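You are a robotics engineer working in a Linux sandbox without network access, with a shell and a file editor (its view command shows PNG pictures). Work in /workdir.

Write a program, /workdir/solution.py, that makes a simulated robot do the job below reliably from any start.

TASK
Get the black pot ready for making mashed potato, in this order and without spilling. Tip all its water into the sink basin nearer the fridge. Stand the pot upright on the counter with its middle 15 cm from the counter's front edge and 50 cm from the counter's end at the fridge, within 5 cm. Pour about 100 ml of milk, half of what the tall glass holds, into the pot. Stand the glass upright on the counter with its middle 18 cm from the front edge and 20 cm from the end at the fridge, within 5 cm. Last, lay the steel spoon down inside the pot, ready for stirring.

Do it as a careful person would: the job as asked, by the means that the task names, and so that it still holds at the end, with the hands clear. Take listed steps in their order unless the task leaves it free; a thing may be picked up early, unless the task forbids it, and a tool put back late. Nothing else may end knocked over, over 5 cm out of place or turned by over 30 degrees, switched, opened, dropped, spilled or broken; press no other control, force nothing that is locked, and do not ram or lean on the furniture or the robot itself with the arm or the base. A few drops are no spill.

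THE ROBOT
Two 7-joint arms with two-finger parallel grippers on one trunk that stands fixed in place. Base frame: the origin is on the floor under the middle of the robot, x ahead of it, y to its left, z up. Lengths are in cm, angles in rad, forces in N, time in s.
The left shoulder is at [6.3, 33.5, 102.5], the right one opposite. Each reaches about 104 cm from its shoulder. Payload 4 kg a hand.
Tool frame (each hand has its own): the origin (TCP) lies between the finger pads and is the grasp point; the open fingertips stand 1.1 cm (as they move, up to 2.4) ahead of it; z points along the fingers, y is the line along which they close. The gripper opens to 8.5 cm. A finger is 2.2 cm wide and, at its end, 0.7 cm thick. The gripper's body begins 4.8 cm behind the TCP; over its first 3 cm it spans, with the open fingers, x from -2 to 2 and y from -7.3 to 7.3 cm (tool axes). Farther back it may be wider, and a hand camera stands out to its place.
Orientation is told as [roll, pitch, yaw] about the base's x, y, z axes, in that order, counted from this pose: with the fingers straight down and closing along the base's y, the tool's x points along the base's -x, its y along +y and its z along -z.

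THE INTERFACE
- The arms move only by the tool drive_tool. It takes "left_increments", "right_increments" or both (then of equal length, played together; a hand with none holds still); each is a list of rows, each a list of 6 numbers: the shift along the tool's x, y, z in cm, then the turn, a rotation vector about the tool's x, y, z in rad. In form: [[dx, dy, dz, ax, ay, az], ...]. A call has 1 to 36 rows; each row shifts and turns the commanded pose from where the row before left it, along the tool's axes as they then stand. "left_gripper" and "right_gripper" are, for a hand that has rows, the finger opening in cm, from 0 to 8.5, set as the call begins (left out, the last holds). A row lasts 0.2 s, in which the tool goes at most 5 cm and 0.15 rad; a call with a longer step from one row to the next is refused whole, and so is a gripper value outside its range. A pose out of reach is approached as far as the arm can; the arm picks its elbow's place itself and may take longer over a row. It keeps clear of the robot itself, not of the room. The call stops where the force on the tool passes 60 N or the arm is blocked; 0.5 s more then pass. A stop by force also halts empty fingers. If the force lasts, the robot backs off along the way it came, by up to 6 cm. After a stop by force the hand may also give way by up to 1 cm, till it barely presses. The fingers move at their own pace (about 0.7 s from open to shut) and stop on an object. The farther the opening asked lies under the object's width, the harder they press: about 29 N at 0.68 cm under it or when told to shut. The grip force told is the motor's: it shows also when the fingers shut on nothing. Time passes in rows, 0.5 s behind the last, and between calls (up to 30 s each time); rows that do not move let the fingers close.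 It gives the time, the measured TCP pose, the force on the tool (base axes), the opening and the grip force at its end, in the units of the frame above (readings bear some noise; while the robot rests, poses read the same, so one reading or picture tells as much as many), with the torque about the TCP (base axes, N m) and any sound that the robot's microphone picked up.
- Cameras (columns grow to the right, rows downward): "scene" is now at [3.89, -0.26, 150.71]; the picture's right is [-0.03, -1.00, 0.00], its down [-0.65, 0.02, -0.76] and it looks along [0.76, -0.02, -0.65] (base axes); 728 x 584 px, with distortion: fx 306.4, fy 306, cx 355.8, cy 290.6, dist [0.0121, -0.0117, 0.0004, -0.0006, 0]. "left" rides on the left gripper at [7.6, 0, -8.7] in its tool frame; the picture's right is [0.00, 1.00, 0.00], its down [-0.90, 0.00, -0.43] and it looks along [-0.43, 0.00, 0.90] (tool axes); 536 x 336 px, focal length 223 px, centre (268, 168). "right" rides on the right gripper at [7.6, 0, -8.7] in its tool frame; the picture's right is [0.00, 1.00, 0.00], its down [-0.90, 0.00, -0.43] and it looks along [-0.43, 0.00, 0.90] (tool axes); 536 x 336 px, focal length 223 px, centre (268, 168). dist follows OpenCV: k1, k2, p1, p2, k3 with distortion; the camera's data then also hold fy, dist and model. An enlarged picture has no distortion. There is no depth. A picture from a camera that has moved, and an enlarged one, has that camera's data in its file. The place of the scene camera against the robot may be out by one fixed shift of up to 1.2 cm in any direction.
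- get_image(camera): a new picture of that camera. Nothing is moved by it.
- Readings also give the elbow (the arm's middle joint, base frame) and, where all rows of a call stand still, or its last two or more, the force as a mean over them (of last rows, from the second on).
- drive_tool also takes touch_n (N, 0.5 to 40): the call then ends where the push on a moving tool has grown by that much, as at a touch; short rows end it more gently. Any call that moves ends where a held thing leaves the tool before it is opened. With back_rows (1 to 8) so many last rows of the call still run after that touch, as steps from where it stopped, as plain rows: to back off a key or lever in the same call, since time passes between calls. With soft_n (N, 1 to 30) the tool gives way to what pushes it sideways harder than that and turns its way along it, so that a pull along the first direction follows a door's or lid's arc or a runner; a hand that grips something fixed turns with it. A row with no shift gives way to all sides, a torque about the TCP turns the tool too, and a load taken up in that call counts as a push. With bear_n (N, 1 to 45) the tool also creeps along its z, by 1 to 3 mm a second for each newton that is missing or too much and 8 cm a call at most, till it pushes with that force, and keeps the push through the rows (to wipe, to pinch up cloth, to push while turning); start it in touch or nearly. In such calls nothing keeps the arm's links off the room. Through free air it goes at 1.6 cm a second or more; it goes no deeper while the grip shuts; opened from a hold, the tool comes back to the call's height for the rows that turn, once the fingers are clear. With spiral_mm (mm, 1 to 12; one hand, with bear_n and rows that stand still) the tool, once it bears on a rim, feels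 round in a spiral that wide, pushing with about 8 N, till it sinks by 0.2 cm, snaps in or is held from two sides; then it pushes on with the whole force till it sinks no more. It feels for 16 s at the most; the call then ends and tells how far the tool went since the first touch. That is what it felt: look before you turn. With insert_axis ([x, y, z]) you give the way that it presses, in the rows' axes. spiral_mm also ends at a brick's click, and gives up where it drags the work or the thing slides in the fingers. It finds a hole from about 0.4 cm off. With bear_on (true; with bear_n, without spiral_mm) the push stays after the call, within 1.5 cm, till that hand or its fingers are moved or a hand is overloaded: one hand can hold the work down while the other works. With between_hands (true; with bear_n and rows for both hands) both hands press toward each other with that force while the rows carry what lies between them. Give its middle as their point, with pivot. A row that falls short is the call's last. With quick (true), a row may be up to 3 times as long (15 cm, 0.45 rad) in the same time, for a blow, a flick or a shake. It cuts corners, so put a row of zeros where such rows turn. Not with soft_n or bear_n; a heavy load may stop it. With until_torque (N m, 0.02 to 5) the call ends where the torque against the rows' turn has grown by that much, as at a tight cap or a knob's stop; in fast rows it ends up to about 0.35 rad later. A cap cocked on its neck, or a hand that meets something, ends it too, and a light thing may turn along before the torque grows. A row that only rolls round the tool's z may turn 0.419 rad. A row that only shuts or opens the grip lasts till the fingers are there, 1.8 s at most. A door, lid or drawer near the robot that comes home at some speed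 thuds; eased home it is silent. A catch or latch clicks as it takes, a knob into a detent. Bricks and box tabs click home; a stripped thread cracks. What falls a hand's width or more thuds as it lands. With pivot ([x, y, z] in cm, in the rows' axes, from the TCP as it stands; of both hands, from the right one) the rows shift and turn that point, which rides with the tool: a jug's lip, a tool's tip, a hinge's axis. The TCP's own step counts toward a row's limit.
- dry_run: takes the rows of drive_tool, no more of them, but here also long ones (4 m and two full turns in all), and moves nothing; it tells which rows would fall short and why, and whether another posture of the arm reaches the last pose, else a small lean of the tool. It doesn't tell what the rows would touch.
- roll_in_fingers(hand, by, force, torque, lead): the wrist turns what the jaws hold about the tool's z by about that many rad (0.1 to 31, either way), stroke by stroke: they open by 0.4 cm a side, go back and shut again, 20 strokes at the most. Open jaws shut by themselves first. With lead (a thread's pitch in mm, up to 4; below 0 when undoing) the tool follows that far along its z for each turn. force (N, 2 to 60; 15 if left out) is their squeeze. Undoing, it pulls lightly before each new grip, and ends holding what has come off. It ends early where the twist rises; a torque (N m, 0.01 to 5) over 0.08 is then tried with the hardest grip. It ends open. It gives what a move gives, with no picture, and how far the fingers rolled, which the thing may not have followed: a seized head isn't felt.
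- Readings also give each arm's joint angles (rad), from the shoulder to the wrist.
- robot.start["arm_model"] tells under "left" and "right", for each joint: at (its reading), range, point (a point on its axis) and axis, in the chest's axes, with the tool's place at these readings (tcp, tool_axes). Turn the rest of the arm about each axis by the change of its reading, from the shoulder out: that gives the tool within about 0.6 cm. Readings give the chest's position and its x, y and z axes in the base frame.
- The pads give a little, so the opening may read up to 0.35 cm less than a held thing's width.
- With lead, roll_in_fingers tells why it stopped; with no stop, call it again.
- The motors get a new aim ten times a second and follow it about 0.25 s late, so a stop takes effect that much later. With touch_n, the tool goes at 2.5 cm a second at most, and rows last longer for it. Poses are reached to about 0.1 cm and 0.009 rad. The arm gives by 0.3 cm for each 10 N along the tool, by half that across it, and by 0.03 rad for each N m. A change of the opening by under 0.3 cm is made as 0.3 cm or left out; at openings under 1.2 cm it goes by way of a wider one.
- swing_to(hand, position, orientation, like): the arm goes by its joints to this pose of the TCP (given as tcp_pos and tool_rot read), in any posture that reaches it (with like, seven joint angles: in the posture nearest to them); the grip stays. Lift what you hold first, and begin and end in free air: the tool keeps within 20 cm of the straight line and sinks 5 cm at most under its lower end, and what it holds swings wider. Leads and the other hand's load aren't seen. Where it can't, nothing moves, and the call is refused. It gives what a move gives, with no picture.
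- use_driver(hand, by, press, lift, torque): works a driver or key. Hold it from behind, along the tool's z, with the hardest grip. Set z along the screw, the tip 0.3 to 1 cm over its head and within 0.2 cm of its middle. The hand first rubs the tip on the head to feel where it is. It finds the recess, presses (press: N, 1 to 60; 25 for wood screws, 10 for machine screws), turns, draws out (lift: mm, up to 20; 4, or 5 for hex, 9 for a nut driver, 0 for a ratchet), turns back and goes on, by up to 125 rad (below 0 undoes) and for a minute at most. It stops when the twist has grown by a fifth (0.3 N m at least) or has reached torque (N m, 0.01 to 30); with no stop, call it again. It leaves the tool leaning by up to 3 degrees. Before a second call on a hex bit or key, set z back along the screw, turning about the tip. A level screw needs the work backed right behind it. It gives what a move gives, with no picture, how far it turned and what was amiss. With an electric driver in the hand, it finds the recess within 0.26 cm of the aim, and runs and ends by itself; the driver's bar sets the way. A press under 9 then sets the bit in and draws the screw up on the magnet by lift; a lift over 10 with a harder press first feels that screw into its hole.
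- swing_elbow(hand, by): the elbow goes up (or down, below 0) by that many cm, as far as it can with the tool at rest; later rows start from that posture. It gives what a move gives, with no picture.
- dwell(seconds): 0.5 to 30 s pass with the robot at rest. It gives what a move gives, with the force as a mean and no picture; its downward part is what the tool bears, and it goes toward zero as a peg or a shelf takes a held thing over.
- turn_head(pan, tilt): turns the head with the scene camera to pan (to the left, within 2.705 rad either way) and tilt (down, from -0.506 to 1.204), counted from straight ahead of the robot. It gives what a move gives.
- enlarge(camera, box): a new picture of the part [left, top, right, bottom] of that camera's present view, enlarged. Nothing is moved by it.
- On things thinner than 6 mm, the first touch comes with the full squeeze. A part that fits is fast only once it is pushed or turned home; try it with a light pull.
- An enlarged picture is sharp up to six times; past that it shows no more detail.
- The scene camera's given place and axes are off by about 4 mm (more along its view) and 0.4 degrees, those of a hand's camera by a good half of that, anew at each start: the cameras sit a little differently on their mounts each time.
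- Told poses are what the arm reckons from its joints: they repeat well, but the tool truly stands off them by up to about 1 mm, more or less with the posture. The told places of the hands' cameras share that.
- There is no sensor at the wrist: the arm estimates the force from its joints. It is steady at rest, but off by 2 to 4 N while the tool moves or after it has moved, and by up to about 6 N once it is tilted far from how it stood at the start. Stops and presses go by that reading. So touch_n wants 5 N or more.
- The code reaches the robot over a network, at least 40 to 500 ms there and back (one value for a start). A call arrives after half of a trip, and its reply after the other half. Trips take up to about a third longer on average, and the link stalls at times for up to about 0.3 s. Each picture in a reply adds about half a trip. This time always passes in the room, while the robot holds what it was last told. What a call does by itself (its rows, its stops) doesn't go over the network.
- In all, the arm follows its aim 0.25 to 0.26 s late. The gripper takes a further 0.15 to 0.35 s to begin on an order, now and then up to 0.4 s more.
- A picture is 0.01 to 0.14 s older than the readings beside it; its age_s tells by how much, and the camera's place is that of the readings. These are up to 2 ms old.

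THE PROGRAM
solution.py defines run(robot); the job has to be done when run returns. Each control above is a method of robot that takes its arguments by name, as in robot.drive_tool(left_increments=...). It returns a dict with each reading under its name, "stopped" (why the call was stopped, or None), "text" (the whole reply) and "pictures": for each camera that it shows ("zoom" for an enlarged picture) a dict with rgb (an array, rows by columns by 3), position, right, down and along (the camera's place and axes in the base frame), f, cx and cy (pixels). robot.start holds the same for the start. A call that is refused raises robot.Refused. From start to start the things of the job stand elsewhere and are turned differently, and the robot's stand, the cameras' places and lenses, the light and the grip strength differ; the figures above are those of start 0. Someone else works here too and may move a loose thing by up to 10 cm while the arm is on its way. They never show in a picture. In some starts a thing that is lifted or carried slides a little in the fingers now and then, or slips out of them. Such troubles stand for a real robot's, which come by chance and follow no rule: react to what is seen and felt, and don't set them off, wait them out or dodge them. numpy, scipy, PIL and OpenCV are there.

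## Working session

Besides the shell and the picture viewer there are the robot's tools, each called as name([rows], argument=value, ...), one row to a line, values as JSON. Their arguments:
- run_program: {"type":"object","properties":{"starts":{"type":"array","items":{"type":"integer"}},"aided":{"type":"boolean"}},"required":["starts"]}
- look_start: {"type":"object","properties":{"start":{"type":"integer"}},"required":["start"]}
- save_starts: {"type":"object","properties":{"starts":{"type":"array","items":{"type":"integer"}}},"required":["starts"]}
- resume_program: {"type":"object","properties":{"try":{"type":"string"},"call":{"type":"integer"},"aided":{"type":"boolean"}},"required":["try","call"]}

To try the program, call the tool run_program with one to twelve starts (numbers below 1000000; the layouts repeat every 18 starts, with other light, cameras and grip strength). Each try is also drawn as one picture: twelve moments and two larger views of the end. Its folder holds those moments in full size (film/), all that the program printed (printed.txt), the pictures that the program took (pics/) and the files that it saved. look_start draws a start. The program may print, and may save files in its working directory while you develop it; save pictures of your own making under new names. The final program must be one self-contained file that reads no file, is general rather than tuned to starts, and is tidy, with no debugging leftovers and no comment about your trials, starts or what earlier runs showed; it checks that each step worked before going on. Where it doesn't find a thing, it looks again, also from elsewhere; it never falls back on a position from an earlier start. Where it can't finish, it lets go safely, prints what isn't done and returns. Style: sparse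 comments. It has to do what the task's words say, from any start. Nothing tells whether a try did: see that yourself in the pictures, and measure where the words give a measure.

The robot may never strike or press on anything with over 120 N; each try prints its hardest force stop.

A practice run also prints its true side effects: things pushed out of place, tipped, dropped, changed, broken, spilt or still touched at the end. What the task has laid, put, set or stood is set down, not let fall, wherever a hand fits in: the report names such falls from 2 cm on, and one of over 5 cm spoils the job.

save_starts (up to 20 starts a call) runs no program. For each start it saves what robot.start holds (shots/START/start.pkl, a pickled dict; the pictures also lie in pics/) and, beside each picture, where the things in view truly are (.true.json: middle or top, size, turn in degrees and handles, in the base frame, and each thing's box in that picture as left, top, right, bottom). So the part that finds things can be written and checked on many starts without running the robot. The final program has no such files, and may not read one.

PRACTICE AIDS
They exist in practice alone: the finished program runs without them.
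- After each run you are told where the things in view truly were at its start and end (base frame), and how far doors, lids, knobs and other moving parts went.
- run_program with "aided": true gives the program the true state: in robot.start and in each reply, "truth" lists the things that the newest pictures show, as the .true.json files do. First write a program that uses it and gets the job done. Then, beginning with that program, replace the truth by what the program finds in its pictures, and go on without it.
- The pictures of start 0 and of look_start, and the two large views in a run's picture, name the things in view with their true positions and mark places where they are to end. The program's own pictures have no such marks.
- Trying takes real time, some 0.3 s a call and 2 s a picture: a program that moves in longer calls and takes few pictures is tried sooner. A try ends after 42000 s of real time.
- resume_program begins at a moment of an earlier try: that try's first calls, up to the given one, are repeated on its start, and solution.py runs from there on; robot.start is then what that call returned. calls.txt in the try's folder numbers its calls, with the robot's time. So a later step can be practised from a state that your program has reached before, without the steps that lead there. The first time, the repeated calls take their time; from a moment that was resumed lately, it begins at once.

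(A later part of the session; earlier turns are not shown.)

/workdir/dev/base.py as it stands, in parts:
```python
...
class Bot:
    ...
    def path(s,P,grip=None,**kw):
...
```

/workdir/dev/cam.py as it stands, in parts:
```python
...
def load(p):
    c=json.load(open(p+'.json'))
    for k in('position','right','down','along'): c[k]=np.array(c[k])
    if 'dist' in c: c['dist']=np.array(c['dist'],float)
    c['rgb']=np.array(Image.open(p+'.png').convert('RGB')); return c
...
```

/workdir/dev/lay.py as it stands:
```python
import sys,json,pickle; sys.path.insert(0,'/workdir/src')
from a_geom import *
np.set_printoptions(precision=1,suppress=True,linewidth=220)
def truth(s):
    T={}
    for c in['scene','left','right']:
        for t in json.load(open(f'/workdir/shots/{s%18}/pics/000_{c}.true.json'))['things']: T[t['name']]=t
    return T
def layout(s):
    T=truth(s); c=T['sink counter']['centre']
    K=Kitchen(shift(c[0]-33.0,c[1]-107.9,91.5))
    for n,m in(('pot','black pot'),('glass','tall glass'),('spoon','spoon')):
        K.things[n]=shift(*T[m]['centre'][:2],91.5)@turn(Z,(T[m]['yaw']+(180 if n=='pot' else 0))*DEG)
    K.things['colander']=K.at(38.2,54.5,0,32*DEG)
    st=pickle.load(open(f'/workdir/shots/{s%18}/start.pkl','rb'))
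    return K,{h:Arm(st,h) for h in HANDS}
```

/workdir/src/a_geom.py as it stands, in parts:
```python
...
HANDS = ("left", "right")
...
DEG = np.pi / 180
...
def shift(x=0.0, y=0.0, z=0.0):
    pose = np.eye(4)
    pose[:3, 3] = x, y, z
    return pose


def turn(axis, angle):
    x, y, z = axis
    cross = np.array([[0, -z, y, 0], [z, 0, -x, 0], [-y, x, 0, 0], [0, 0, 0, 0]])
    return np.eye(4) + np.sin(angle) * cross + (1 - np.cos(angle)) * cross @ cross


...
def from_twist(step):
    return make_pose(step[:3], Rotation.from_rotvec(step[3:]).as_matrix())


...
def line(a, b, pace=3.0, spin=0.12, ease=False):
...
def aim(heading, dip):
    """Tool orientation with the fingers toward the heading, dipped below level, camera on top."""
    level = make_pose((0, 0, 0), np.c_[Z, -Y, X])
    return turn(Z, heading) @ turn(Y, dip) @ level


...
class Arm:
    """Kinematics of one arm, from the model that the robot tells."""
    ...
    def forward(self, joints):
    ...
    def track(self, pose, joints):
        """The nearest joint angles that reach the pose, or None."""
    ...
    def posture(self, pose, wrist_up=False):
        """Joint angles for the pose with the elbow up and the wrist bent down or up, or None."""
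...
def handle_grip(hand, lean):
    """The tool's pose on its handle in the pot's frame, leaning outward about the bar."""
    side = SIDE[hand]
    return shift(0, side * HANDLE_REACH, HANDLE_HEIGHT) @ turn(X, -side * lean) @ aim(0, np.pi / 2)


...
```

```bash
cd /workdir; sed -n 1,34p runs/004_start0/printed.txt | cut -c1-200; sed -n 74,84p runs/004_start0/printed.txt | cut -c1-200; cat dev/e3.py
```

```text
ik [ 1.16  0.28  0.    1.94 -1.83 -1.62  0.9 ] True
swing t 10.8 stop None
    l [34.86, 14.23, 122.89] [0.002, 0.0, 0.0] F [0.1, 1.1, 0.8] M [-0.13, -0.07, 0.0] w 8.53 0.1 q [0.51, 0.11, -0.075, 1.154, 0.01, 1.88, 2.559] e [10.18, 31.19, 144.3]
    r [45.49, -16.87, 118.52] [-0.019, 1.394, 2.517] F [0.3, 1.0, 0.6] M [0.34, 0.21, -0.14] w 8.53 0.1 q [1.147, 0.276, -0.017, 1.946, -1.827, -1.621, 0.89] e [11.19, -22.8, 143.0]
pre t 12.9 stop None
    l [34.86, 14.23, 122.89] [0.002, 0.0, 0.0] F [0.3, 0.9, 0.5] M [-0.11, -0.04, -0.04] w 8.53 0.1 q [0.51, 0.11, -0.075, 1.154, 0.01, 1.88, 2.559] e [10.18, 31.19, 144.3]
    r [45.49, -16.85, 95.45] [-0.002, 1.396, 2.527] F [0.1, 1.1, -0.6] M [0.18, -0.09, -0.03] w 8.53 0.1 q [1.155, 0.806, -0.007, 2.133, -1.803, -1.445, 0.197] e [18.8, -5.41, 131.6]
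   TRUE {'name': 'tall glass', 'centre': [59.0, -26.3, 99.0], 'size': [9.2, 9.0, 15.0], 'yaw': 55.0, 'tilt': 0, 'foot_top_z': [91.5, 106.5]}
at t 17.9 stop None
    l [34.86, 14.22, 122.9] [0.002, 0.0, 0.0] F [-0.9, 0.5, 0.4] M [-0.09, -0.27, -0.03] w 8.53 0.2 q [0.51, 0.11, -0.075, 1.154, 0.01, 1.88, 2.559] e [10.19, 31.21, 144.3]
    r [58.57, -26.0, 95.42] [0.002, 1.396, 2.531] F [0.6, 2.1, -0.9] M [0.0, 0.03, -0.41] w 8.53 0.0 q [0.843, 0.812, 0.166, 2.131, -1.4, -1.237, 0.185] e [26.82, -10.5, 131.42]
   TRUE {'name': 'tall glass', 'centre': [59.0, -26.3, 99.0], 'size': [9.2, 9.0, 15.0], 'yaw': 55.0, 'tilt': 0, 'foot_top_z': [91.5, 106.5]}
grip t 20.1 stop None
    l [34.86, 14.23, 122.89] [0.002, 0.0, 0.0] F [-0.8, 0.6, 0.4] M [-0.09, -0.25, -0.03] w 8.53 0.1 q [0.51, 0.11, -0.075, 1.154, 0.01, 1.88, 2.559] e [10.19, 31.21, 144.3]
    r [58.54, -26.0, 95.42] [-0.003, 1.396, 2.527] F [-0.2, 1.7, -1.3] M [-0.04, 0.04, -0.23] w 6.31 28.9 q [0.843, 0.812, 0.166, 2.131, -1.4, -1.237, 0.183] e [26.7, -10.51, 131.41]
   TRUE {'name': 'tall glass', 'centre': [59.0, -26.3, 99.0], 'size': [9.2, 9.0, 15.0], 'yaw': 55.0, 'tilt': 0, 'foot_top_z': [91.5, 106.5]}
lift t 21.4 stop None
    l [34.87, 14.22, 122.89] [0.002, 0.0, 0.0] F [-0.9, 0.6, 0.3] M [-0.09, -0.25, -0.03] w 8.53 0.1 q [0.51, 0.11, -0.075, 1.154, 0.01, 1.88, 2.559] e [10.19, 31.21, 144.3]
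    r [58.6, -26.03, 98.42] [-0.007, 1.394, 2.522] F [0.5, 0.7, -5.0] M [0.16, 0.1, -0.24] w 6.31 28.6 q [0.846, 0.728, 0.173, 2.131, -1.417, -1.225, 0.269] e [25.02, -12.3, 133.8]
   TRUE {'name': 'tall glass', 'centre': [59.1, -26.3, 102.0], 'size': [9.2, 9.0, 15.0], 'yaw': 55.0, 'tilt': 0, 'foot_top_z': [94.5, 109.5]}
over t 29.3 stop None
    l [35.97, 28.03, 121.99] [0.002, 0.0, 0.0] F [1.6, 0.6, 1.2] M [-0.19, 0.2, 0.2] w 8.53 0.0 q [0.26, 0.0, 0.099, 1.3, 0.002, 1.841, 2.981] e [6.21, 33.5, 144.61]
    r [46.22, -0.89, 108.48] [0.002, 1.396, 2.531] F [-1.4, 1.1, -3.5] M [0.43, 0.17, -0.07] w 6.31 28.7 q [1.279, 0.723, 0.016, 1.546, -1.913, -1.682, 0.827] e [14.49, -6.5, 134.0]
   TRUE {'name': 'tall glass', 'centre': [46.8, -1.2, 112.1], 'size': [9.2, 9.0, 15.0], 'yaw': 55.0, 'tilt': 0, 'foot_top_z': [104.6, 119.6]}
   TRUE {'name': 'tall glass', 'centre': [44.2, -4.8, 111.1], 'size': [9.2, 9.0, 15.0], 'yaw': 55.0, 'tilt': 55, 'foot_top_z': [103.0, 119.2]}
tilt 55 t 38.8 stop None
    l [35.97, 28.03, 121.99] [0.002, 0.0, 0.0] F [1.4, 0.1, 1.0] M [-0.1, 0.19, 0.21] w 8.53 0.0 q [0.26, 0.0, 0.099, 1.3, 0.002, 1.841, 2.981] e [6.21, 33.5, 144.61]
    r [42.05, -6.88, 109.01] [1.45, 0.604, -2.393] F [1.4, 1.8, -3.7] M [0.35, 0.37, -0.26] w 6.31 28.6 q [1.288, 0.702, -0.002, 1.669, -1.988, -1.817, 1.658] e [14.09, -7.1, 134.6]
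   TRUE {'name': 'tall glass', 'centre': [44.2, -4.8, 111.1], 'size': [9.2, 9.0, 15.0], 'yaw': 55.0, 'tilt': 55, 'foot_top_z': [103.0, 119.2]}
up t 44.7 stop None
    l [35.97, 28.03, 121.99] [0.002, 0.0, 0.0] F [1.4, 0.1, 1.0] M [-0.1, 0.17, 0.2] w 8.53 0.1 q [0.26, 0.0, 0.099, 1.3, 0.002, 1.841, 2.981] e [6.21, 33.5, 144.61]
    r [46.22, -0.89, 108.54] [-0.018, 1.395, 2.517] F [-0.5, 2.3, -3.4] M [0.27, 0.26, -0.16] w 6.31 28.7 q [1.318, 0.717, 0.077, 1.553, -1.936, -1.648, 0.836] e [13.4, -6.29, 134.19]
   TRUE {'name': 'tall glass', 'centre': [46.7, -1.2, 112.2], 'size': [9.2, 9.0, 15.0], 'yaw': 55.0, 'tilt': 0, 'foot_top_z': [104.6, 119.7]}
   TRUE {'name': 'tall glass', 'centre': [44.2, -4.8, 111.0], 'size': [9.2, 9.0, 15.0], 'yaw': 55.0, 'tilt': 60, 'foot_top_z': [103.3, 118.8]}
   TRUE {'name': 'tall glass', 'centre': [44.3, -4.6, 111.0], 'size': [9.2, 9.0, 15.0], 'yaw': 56.0, 'tilt': 76, 'foot_top_z': [104.7, 117.4]}
up t 121.7 stop None
    l [35.96, 28.03, 121.99] [0.002, 0.0, 0.0] F [0.4, 0.8, 1.1] M [-0.25, 0.05, 0.22] w 8.53 0.1 q [0.26, 0.0, 0.099, 1.3, 0.002, 1.841, 2.981] e [6.21, 33.5, 144.61]
    r [46.2, -0.83, 108.5] [-0.009, 1.398, 2.524] F [-1.4, 1.4, -1.5] M [0.53, 0.39, 0.07] w 6.31 28.0 q [1.401, 0.724, 0.213, 1.555, -1.988, -1.583, 0.864] e [11.31, -5.49, 133.9]
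   TRUE {'name': 'tall glass', 'centre': [46.7, -1.1, 112.1], 'size': [9.2, 9.0, 15.0], 'yaw': 55.0, 'tilt': 0, 'foot_top_z': [104.6, 119.6]}
STOP stopped in row 8 (right hand): the force on the tool changed by as much as was asked; the commanded pose now lies on the row's line, as far along as the tool got
down t 130.8 stop stopped in row 8 (right hand): the force on the tool changed by as much as was asked; the commanded pose now lies on the row's line, as far along as the tool got
    l [35.96, 28.03, 121.99] [0.002, 0.0, 0.0] F [-0.2, 0.9, 1.7] M [-0.26, -0.03, 0.21] w 8.53 0.1 q [0.26, 0.0, 0.099, 1.3, 0.002, 1.841, 2.981] e [6.21, 33.5, 144.61]
    r [58.53, -25.91, 95.37] [-0.007, 1.397, 2.527] F [1.0, 2.2, -2.0] M [0.33, 0.45, -0.34] w 6.31 28.2 q [0.977, 0.831, 0.353, 2.138, -1.421, -1.107, 0.157] e [23.91, -7.39, 130.71]
   TRUE {'name': 'tall glass', 'centre': [59.1, -26.2, 99.0], 'size': [9.2, 9.0, 15.0], 'yaw': 55.0, 'tilt': 0, 'foot_top_z': [91.5, 106.5]}
def run(robot):
    np.set_printoptions(precision=2,suppress=True)
    b=Bot(robot); T=truth(robot.start)
    G=np.array(T['tall glass']['centre']); G[2]=91.5; C=np.array(T['black pot']['centre'])
    A={h:Arm(robot.start,h) for h in('left','right')}
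    def swing(h,p,R,seed):
        q,ok=solve(A[h],p,R,seed); print('ik',q,ok)
        b.last=robot.swing_to(hand=h,position=[*map(float,p)],orientation=[*map(float,Rot.from_matrix(R@R0).as_euler('xyz'))],like=[*map(float,q)])
        b.cmd[h]=(np.array(p,float),R); b.show('swing')
    def pics(*cams):
        for c in cams:
            d=robot.get_image(camera=c); t=truth(d)
            if 'tall glass' in t:
                if c==cams[0]: print('   TRUE',t['tall glass'])
                if c!='right': zoom(robot,c,d['pictures'][c],t['tall glass']['centre'],11)
    R=side_R(-35,10); fw=np.r_[R[:2,2],0]; fw/=np.linalg.norm(fw)
    g=G+[0,0,4.0]-0.5*fw
    swing('right',g-16*fw+[0,0,23],R,[1.3,0.5,0,2.2,-1.8,-1.4,0])
    b.go({'right':(g-16*fw,R)}); b.show('pre'); d=robot.get_image(camera='right'); zoom(robot,'right',d['pictures']['right'],G+[0,0,7.5],10)
    b.go({'right':(g-8*fw,R)}); pics('right')
    b.go({'right':(g,R)},v=1,touch_n=8); b.show('at'); pics('right')
    b.grip({'right':0},5); b.show('grip'); pics('right')
    b.go({'right':(g+[0,0,3],R)},v=1); b.show('lift'); pics('right')
    b.go({'right':(g+[0,0,13],R)},v=1.5)
    RL=side_R(-70,-8)
    swing('left',np.array([44,27,108.]),RL,[-1.2,0.5,0,2.2,2,-1.4,0]) if 0 else b.go({'left':([36,28,122],None)})
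    sd=np.cross(Z,fw)
    def pose(t):
        Q=rot(fw,-np.radians(t)); lip=np.r_[C[:2],np.interp(t,[0,30,55,75,90],[119.5,117,112,109,108])]-3*sd
        return lip+Q@(g-(G+[0,0,15]+4*sd)),Q@R
    b.go({'right':pose(0)},v=1.5); b.show('over'); pics('scene','right')
    for top in(55,60,64,68,72,76):
        ts=np.r_[np.linspace(0,top-6,14)[1:],np.linspace(top-6,top,7)[1:]]
        b.path({'right':[pose(t) for t in ts]}); pics('scene'); b.last=robot.dwell(seconds=4); b.show('tilt %d'%top); pics('scene','right')
        b.path({'right':[pose(t) for t in np.linspace(top,0,16)[1:]]}); b.last=robot.dwell(seconds=1.5); b.show('up'); pics('scene','right')
    b.go({'right':(g+[0,0,13],R)},v=1.5)
    b.go({'right':(g+[0,0,1],R)},v=1.5)
    b.go({'right':(g-[0,0,1],R)},v=.2,touch_n=6); b.show('down')
    b.grip({'right':8.5},4)
    b.go({'right':(g-12*fw,R)},v=2); pics('right')
```

```bash
cd /workdir; cat > dev/ikfit.py <<'E'
import sys,pickle; sys.path.insert(0,'/workdir/src')
from a_geom import *
np.set_printoptions(precision=2,suppress=True,linewidth=220)
L=pickle.load(open(sys.argv[1]+'/log.pkl','rb'))
A={h:Arm(L[0][2],h) for h in HANDS}
prev=L[0][2]
for n,(name,kw,d) in enumerate(L):
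    if name=='drive_tool':
        for h in HANDS:
            if h+'_increments' in kw:
                q0=np.array(prev[h+'_joint angles']); q=q0.copy(); P=A[h].forward(q)[0]
                for r in kw[h+'_increments']:
                    for s in (0.5,1):
                        qq=A[h].track(P@from_twist(np.array(r)*s),q)
                        if qq is not None:q=qq
                    P=P@from_twist(np.array(r))
                q1=np.array(d[h+'_joint angles'])
                if np.abs(q1-q0).max()>0.15: print(n,h[0],len(kw[h+'_increments']),'from',q0,'to',q1,'sim-err',q-q1,'elbow',np.array(d[h+'_elbow']))
    if 'left_joint angles' in d: prev=d
E
python dev/ikfit.py runs/006_start1
```

```text
2 l 15 from [ 0.62  0.2  -0.03  1.05  0.01  1.9   2.49] to [ 0.2   0.02  0.3   1.51 -0.7   1.55  1.48] sim-err [ 0.03 -0.    0.03  0.   -0.    0.    0.  ] elbow [  7.2   33.31 144.51]
2 r 15 from [ 0.53  0.06 -0.    1.21  0.    1.87  2.61] to [ 0.09  0.06  0.38  1.42 -0.63  1.71  1.6 ] sim-err [ 0.02 -0.    0.03  0.   -0.   -0.    0.01] elbow [  8.81 -33.29 144.5 ]
5 l 17 from [ 0.2   0.02  0.3   1.51 -0.7   1.55  1.48] to [-0.24 -0.56  0.32  1.9  -0.52  1.29  1.  ] sim-err [-0.04  0.01 -0.01 -0.   -0.02  0.01  0.02] elbow [-15.6   28.39 138.31]
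5 r 17 from [ 0.09  0.06  0.38  1.42 -0.63  1.71  1.6 ] to [-0.39 -0.55  0.43  1.87 -0.61  1.41  1.18] sim-err [-0.02  0.01 -0.01 -0.01 -0.01  0.01  0.01] elbow [-14.29 -25.19 138.5 ]
16 l 36 from [-1.05 -0.47  0.03  1.89 -0.82  1.63  1.42] to [-0.53  0.23 -0.78  1.62 -0.12  1.19 -0.49] sim-err [-0.03  0.01 -0.03 -0.    0.01  0.01 -0.01] elbow [ 13.39  38.12 143.59]
16 r 36 from [-1.38 -0.42  0.05  1.86 -0.9   1.84  1.62] to [-1.83 -0.5  -1.61  1.64 -1.11  0.99  0.97] sim-err [ 0.    0.01 -0.01  0.    0.02 -0.02 -0.01] elbow [ 10.1  -12.69 139.09]
17 r 12 from [-1.83 -0.5  -1.61  1.64 -1.11  0.99  0.97] to [-2.59 -0.77 -2.03  1.07 -1.11  1.94  0.56] sim-err [-0.01  0.   -0.01  0.   -0.    0.   -0.  ] elbow [ 30.5  -16.06 132.29]
27 l 13 from [-0.5   0.27 -0.79  1.71 -0.08  1.06 -0.54] to [-0.75  0.63 -0.81  1.23  0.13  1.53  0.23] sim-err [-0.   -0.02  0.02  0.02 -0.01 -0.02  0.  ] elbow [ 23.19  50.09 136.8 ]
27 r 13 from [ 0.13  0.59 -0.04  1.21 -0.5   1.44  0.22] to [ 0.66  0.4   0.02  1.5  -0.45  0.88 -0.63] sim-err [ 0.01  0.01  0.01 -0.   -0.01 -0.    0.01] elbow [ 19.3  -23.38 141.2 ]
28 l 18 from [-0.75  0.63 -0.81  1.23  0.13  1.53  0.23] to [-0.96  0.84 -0.94  0.97  0.07  1.21  0.64] sim-err [-0.   -0.   -0.    0.02 -0.01 -0.01 -0.01] elbow [ 23.19  58.81 130.89]
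28 r 18 from [ 0.66  0.4   0.02  1.5  -0.45  0.88 -0.63] to [ 1.01  0.69  0.34  1.09 -0.06  0.63 -0.84] sim-err [-0.01 -0.   -0.02 -0.    0.03  0.   -0.02] elbow [ 20.7  -10.49 134.89]
30 l 32 from [-0.96  0.84 -0.94  0.97  0.07  1.21  0.64] to [-1.36  1.19 -1.4   1.41 -0.07  0.54  1.25] sim-err [ 0.    0.01 -0.01 -0.01  0.01  0.01  0.  ] elbow [ 13.08  71.21 118.69]
30 r 32 from [ 1.01  0.69  0.34  1.09 -0.06  0.63 -0.84] to [ 1.57  1.05  1.19  1.36  0.12  0.05 -1.25] sim-err [ 0.    0.01  0.01 -0.    0.01  0.   -0.01] elbow [  7.01   3.8  122.8 ]
31 l 24 from [-1.36  1.19 -1.4   1.41 -0.07  0.54  1.25] to [-1.5   1.81 -1.78  1.61  0.03  0.46  1.75] sim-err [-0. -0.  0.  0. -0. -0.  0.] elbow [ 7.51 74.01 93.1 ]
31 r 24 from [ 1.57  1.05  1.19  1.36  0.12  0.05 -1.25] to [ 1.77  1.5   1.46  1.5  -1.32 -0.37 -0.04] sim-err [-0.01  0.26  0.38  0.    1.15  0.34 -1.44] elbow [ -1.08   8.41 104.89]
36 l 32 from [-1.5   1.81 -1.78  1.61  0.03  0.46  1.75] to [-0.75  0.61 -0.79  1.24  0.12  1.51  0.23] sim-err [ 0.01  0.01  0.   -0.03  0.    0.03  0.01] elbow [ 23.02  49.8  137.11]
36 r 32 from [ 1.77  1.5   1.46  1.5  -1.32 -0.37 -0.04] to [ 1.34  0.59  1.18  1.52 -1.07  1.25 -0.2 ] sim-err [-0.05 -0.03 -0.1   0.01  0.02 -0.04  0.  ] elbow [ 12.31  -9.71 137.  ]
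40 l 17 from [-0.75  0.61 -0.79  1.24  0.12  1.51  0.23] to [-0.26  0.36 -0.76  1.62 -0.    1.07 -0.66] sim-err [ 0.    0.01 -0.01  0.    0.01 -0.02 -0.01] elbow [ 19.51  37.4  142.09]
40 r 17 from [ 1.34  0.59  1.18  1.52 -1.07  1.25 -0.2 ] to [ 0.55  0.65  1.01  1.38 -0.95  1.74  0.67] sim-err [ 0.01 -0.    0.01  0.   -0.   -0.   -0.  ] elbow [ 28.5  -20.31 135.71]
45 l 4 from [-0.28  0.36 -0.75  1.58 -0.01  1.11 -0.62] to [-0.27  0.33 -0.75  1.45 -0.03  1.26 -0.64] sim-err [-0.01  0.   -0.01 -0.    0.   -0.   -0.  ] elbow [ 18.42  37.21 142.52]
46 l 36 from [-0.27  0.33 -0.75  1.45 -0.03  1.26 -0.64] to [-0.99 -0.48  0.06  1.9  -0.81  1.61  1.4 ] sim-err [ 0.03 -0.    0.   -0.01  0.01 -0.01 -0.02] elbow [ -5.    17.1  139.78]
46 r 36 from [ 0.43  0.61  0.93  1.17 -0.92  1.86  0.54] to [ 0.99 -0.46  0.79  1.95  0.5   0.8   0.02] sim-err [ 0.08 -0.04  0.02 -0.    0.08  0.03 -0.08] elbow [ -3.4  -48.51 140.51]
47 r 18 from [ 0.99 -0.46  0.79  1.95  0.5   0.8   0.02] to [ 0.76 -0.91  0.38  1.85  0.31  1.23  0.05] sim-err [ 0.   -0.01  0.01  0.   -0.   -0.    0.  ] elbow [-17.6  -55.99 128.61]
53 l 36 from [-0.99 -0.48  0.06  1.9  -0.81  1.61  1.4 ] to [ 1.73  0.48  0.46  2.1  -0.9  -0.83  0.32] sim-err [ 0.18  0.04  0.25  0.    0.05  0.11 -0.11] elbow [  3.51  13.51 139.69]
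56 l 9 from [ 1.73  0.48  0.46  2.1  -0.9  -0.83  0.32] to [ 1.64  0.84  0.35  2.16 -0.78 -1.1  -0.07] sim-err [ 0.    0.    0.01  0.    0.    0.   -0.01] elbow [  4.39   1.61 130.39]
59 l 8 from [ 1.64  0.84  0.35  2.16 -0.78 -1.1  -0.07] to [ 1.53  0.88  0.37  1.98 -0.69 -0.98 -0.03] sim-err [ 0. -0.  0.  0.  0.  0. -0.] elbow [  7.9    0.52 129.11]
63 l 13 from [ 1.53  0.88  0.37  1.98 -0.69 -0.98 -0.03] to [ 1.59  0.58  0.46  1.94 -0.8  -0.72  0.27] sim-err [ 0.01  0.    0.01  0.    0.   -0.   -0.01] elbow [  6.09   9.59 137.4 ]
64 l 20 from [ 1.59  0.58  0.46  1.94 -0.8  -0.72  0.27] to [ 1.58  0.52  0.6   2.11 -1.23 -0.87  0.42] sim-err [ 0.02  0.01  0.02 -0.   -0.01  0.01  0.  ] elbow [  6.4   11.61 138.69]
69 l 20 from [ 1.58  0.52  0.6   2.11 -1.23 -0.87  0.42] to [ 1.64  0.58  0.75  2.17 -1.25 -0.73  1.45] sim-err [-0.01 -0.   -0.01 -0.    0.01 -0.   -0.  ] elbow [  4.99   9.59 137.4 ]
74 l 22 from [ 1.66  0.63  0.77  2.15 -1.3  -0.73  1.6 ] to [ 1.59  0.53  0.62  2.11 -1.24 -0.86  0.43] sim-err [-0.01  0.   -0.01  0.01  0.02 -0.01 -0.02] elbow [  6.12  11.48 138.7 ]
79 l 20 from [ 1.6   0.53  0.62  2.11 -1.24 -0.86  0.43] to [ 1.66  0.62  0.77  2.16 -1.27 -0.72  1.51] sim-err [-0.   -0.01 -0.01 -0.01 -0.02 -0.    0.02] elbow [  4.59   8.28 136.52]
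80 l 12 from [ 1.66  0.62  0.77  2.16 -1.27 -0.72  1.51] to [ 1.69  0.65  0.8   2.14 -1.35 -0.72  1.7 ] sim-err [-0.   -0.    0.    0.   -0.    0.    0.01] elbow [  3.81   7.39 135.8 ]
84 l 22 from [ 1.69  0.64  0.8   2.14 -1.35 -0.72  1.7 ] to [ 1.59  0.53  0.61  2.11 -1.23 -0.87  0.42] sim-err [ 0.01  0.    0.01  0.    0.01  0.   -0.01] elbow [  6.2   11.5  138.61]
89 l 26 from [ 1.59  0.53  0.61  2.11 -1.23 -0.87  0.42] to [ 1.46  0.9   0.48  1.26 -1.6  -0.64  0.98] sim-err [-0.   -0.   -0.01  0.01  0.02  0.   -0.01] elbow [ 10.2   0.1 128.3]
90 l 12 from [ 1.46  0.9   0.48  1.26 -1.6  -0.64  0.98] to [ 1.49  1.1   0.52  1.3  -1.45 -0.66  0.63] sim-err [-0. -0. -0.  0.  0. -0. -0.] elbow [  9.82  -4.52 121.32]
93 l 8 from [ 1.48  1.11  0.52  1.3  -1.45 -0.66  0.63] to [ 1.61  1.04  0.51  1.49 -1.42 -0.74  0.53] sim-err [ 0.    0.01  0.01 -0.   -0.01  0.   -0.  ] elbow [  5.3   -3.5  123.41]
96 l 9 from [ 1.61  1.04  0.51  1.49 -1.42 -0.74  0.53] to [ 1.6   0.81  0.5   1.44 -1.57 -0.72  0.9 ] sim-err [-0.01 -0.01 -0.01 -0.01 -0.02  0.    0.03] elbow [  5.61   2.41 131.42]
97 l 36 from [ 1.6   0.81  0.5   1.44 -1.57 -0.72  0.9 ] to [-0.19 -0.53  0.35  1.89 -0.54  1.25  1.03] sim-err [-0.06  0.   -0.02  0.01 -0.03  0.02  0.03] elbow [-14.9   29.59 138.91]
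104 r 36 from [-1.39 -0.42  0.04  1.86 -0.9   1.84  1.61] to [-1.85 -0.44 -1.55  1.65 -1.    0.85  1.26] sim-err [-0.   -0.01  0.01 -0.01 -0.    0.01 -0.  ] elbow [  9.99 -14.99 140.32]
105 r 14 from [-1.85 -0.44 -1.55  1.65 -1.    0.85  1.26] to [-2.94 -0.71 -1.84  0.99 -0.71  1.84  1.29] sim-err [-0.01  0.   -0.01 -0.   -0.   -0.   -0.  ] elbow [ 33.2  -26.   133.91]
```

```bash
cd /workdir; cat > dev/logpics.py <<'E'
import sys,pickle
from PIL import Image,ImageDraw
run,out,cols,scale=sys.argv[1],sys.argv[2],int(sys.argv[3]),float(sys.argv[4])
L=pickle.load(open(run+'/log.pkl','rb'))
ims=[]
for n in map(int,sys.argv[5:]):
    for k,c in L[n][2]['pictures'].items():
        i=Image.fromarray(c['rgb']); i=i.resize((int(i.width*scale),int(i.height*scale)),Image.LANCZOS); ImageDraw.Draw(i).text((3,3),f"{n} {L[n][1].get('camera',k)}",fill=(0,255,0)); ims.append(i)
w=max(i.width for i in ims)
rows=[ims[k:k+cols] for k in range(0,len(ims),cols)]
W=Image.new('RGB',(w*cols,sum(max(i.height for i in r) for r in rows))); y=0
for r in rows:
    for k,i in enumerate(r): W.paste(i,(w*k,y))
    y+=max(i.height for i in r)
W.save(out)
E
python dev/logpics.py runs/006_start1 /tmp/a.png 2 1 3 4 8 9 10 11; python dev/logpics.py runs/006_start1 /tmp/b.png 3 1 19 20 26 37 38 52 54 57 61 66 67 76 86 87 94 95 103
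```

```text
(no output)
```

View /tmp/a.png

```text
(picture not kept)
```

View /tmp/b.png

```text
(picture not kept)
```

```bash
cd /workdir; cat > dev/k6.py <<'E'
import sys; sys.path.insert(0,'/workdir/dev')
from lay import *
np.set_printoptions(precision=2,suppress=True,linewidth=220)
K,A=layout(1)
def sim(arm,q,goal):
    for p in line(arm.forward(q)[0],goal,2,0.06):
        q=arm.track(p,q)
        if q is None: return None
    return q
for h,G,Rs in(('left',shift(42,16,122)@aim(-80*DEG,50*DEG),[(32,34,124,-25,42),(34,32,126,-40,34),(36,34,126,-45,32)]),('right',shift(42,-24,122)@aim(80*DEG,55*DEG),[(30,-38,126,22,38),(31,-36,126,18,42)])):
    for r in Rs:
        q=sim(A[h],A[h].home,G); q=sim(A[h],q,shift(*r[:3])@aim(r[3]*DEG,r[4]*DEG)); print(h,r,q,'elbow',A[h].forward(q)[1][3],'wrist',A[h].forward(q)[1][5])
        pot=K.things['pot']; g=shift(z=7)@pot@handle_grip(h,20*DEG)
        print('    pot',sim(A[h],q,g),A[h].posture(g))
        if h=='right':
            g=shift(z=17)@K.things['spoon']@turn(Z,np.pi)@aim(0,np.pi/2); print('    spoon',sim(A[h],q,g),A[h].posture(g))
E
python dev/k6.py
```

```text
left (32, 34, 124, -25, 42) [-0.16 -0.57  0.34  1.9  -0.49  1.27  0.96] elbow [-16.31  29.89 138.  ] wrist [ 11.13  43.72 144.69]
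    pot [-0.23  0.18 -0.39  1.65 -0.26  1.19 -0.36] [ 0.1   0.16  0.01  1.66 -0.35  1.21 -0.29]
left (34, 32, 126, -40, 34) [-0.06 -0.46  0.52  1.89 -0.71  1.37  1.31] elbow [-12.55  32.44 140.23] wrist [ 14.32  48.49 143.28]
    pot [-0.14  0.17 -0.28  1.65 -0.29  1.19 -0.34] [ 0.1   0.16  0.01  1.66 -0.35  1.21 -0.29]
left (36, 34, 126, -45, 32) [-0.06 -0.33  0.66  1.84 -0.81  1.49  1.53] elbow [ -7.07  32.86 142.47] wrist [ 17.44  52.57 142.39]
    pot [-0.05  0.17 -0.18  1.65 -0.31  1.2  -0.32] [ 0.1   0.16  0.01  1.66 -0.35  1.21 -0.29]
right (30, -38, 126, 22, 38) [-0.28 -0.58  0.45  1.87 -0.56  1.36  1.1 ] elbow [-16.02 -27.37 137.87] wrist [  7.37 -47.13 145.03]
    pot [ 0.05  0.59 -0.37  1.06 -0.15  1.5  -0.06] [ 0.24  0.56  0.    1.07 -0.35  1.54  0.08]
    spoon [-0.14  0.48  0.27  1.12 -0.12  1.56  0.89] [-0.29  0.47  0.    1.11 -0.    1.56  0.8 ]
right (31, -36, 126, 18, 42) [-0.28 -0.59  0.3   1.84 -0.47  1.31  0.88] elbow [-16.41 -27.13 137.59] wrist [  9.11 -43.1  146.69]
    pot [ 0.04  0.59 -0.39  1.06 -0.13  1.5  -0.07] [ 0.24  0.56  0.    1.07 -0.35  1.54  0.08]
    spoon [-0.17  0.47  0.22  1.12 -0.1   1.56  0.87] [-0.29  0.47  0.    1.11 -0.    1.56  0.8 ]
```

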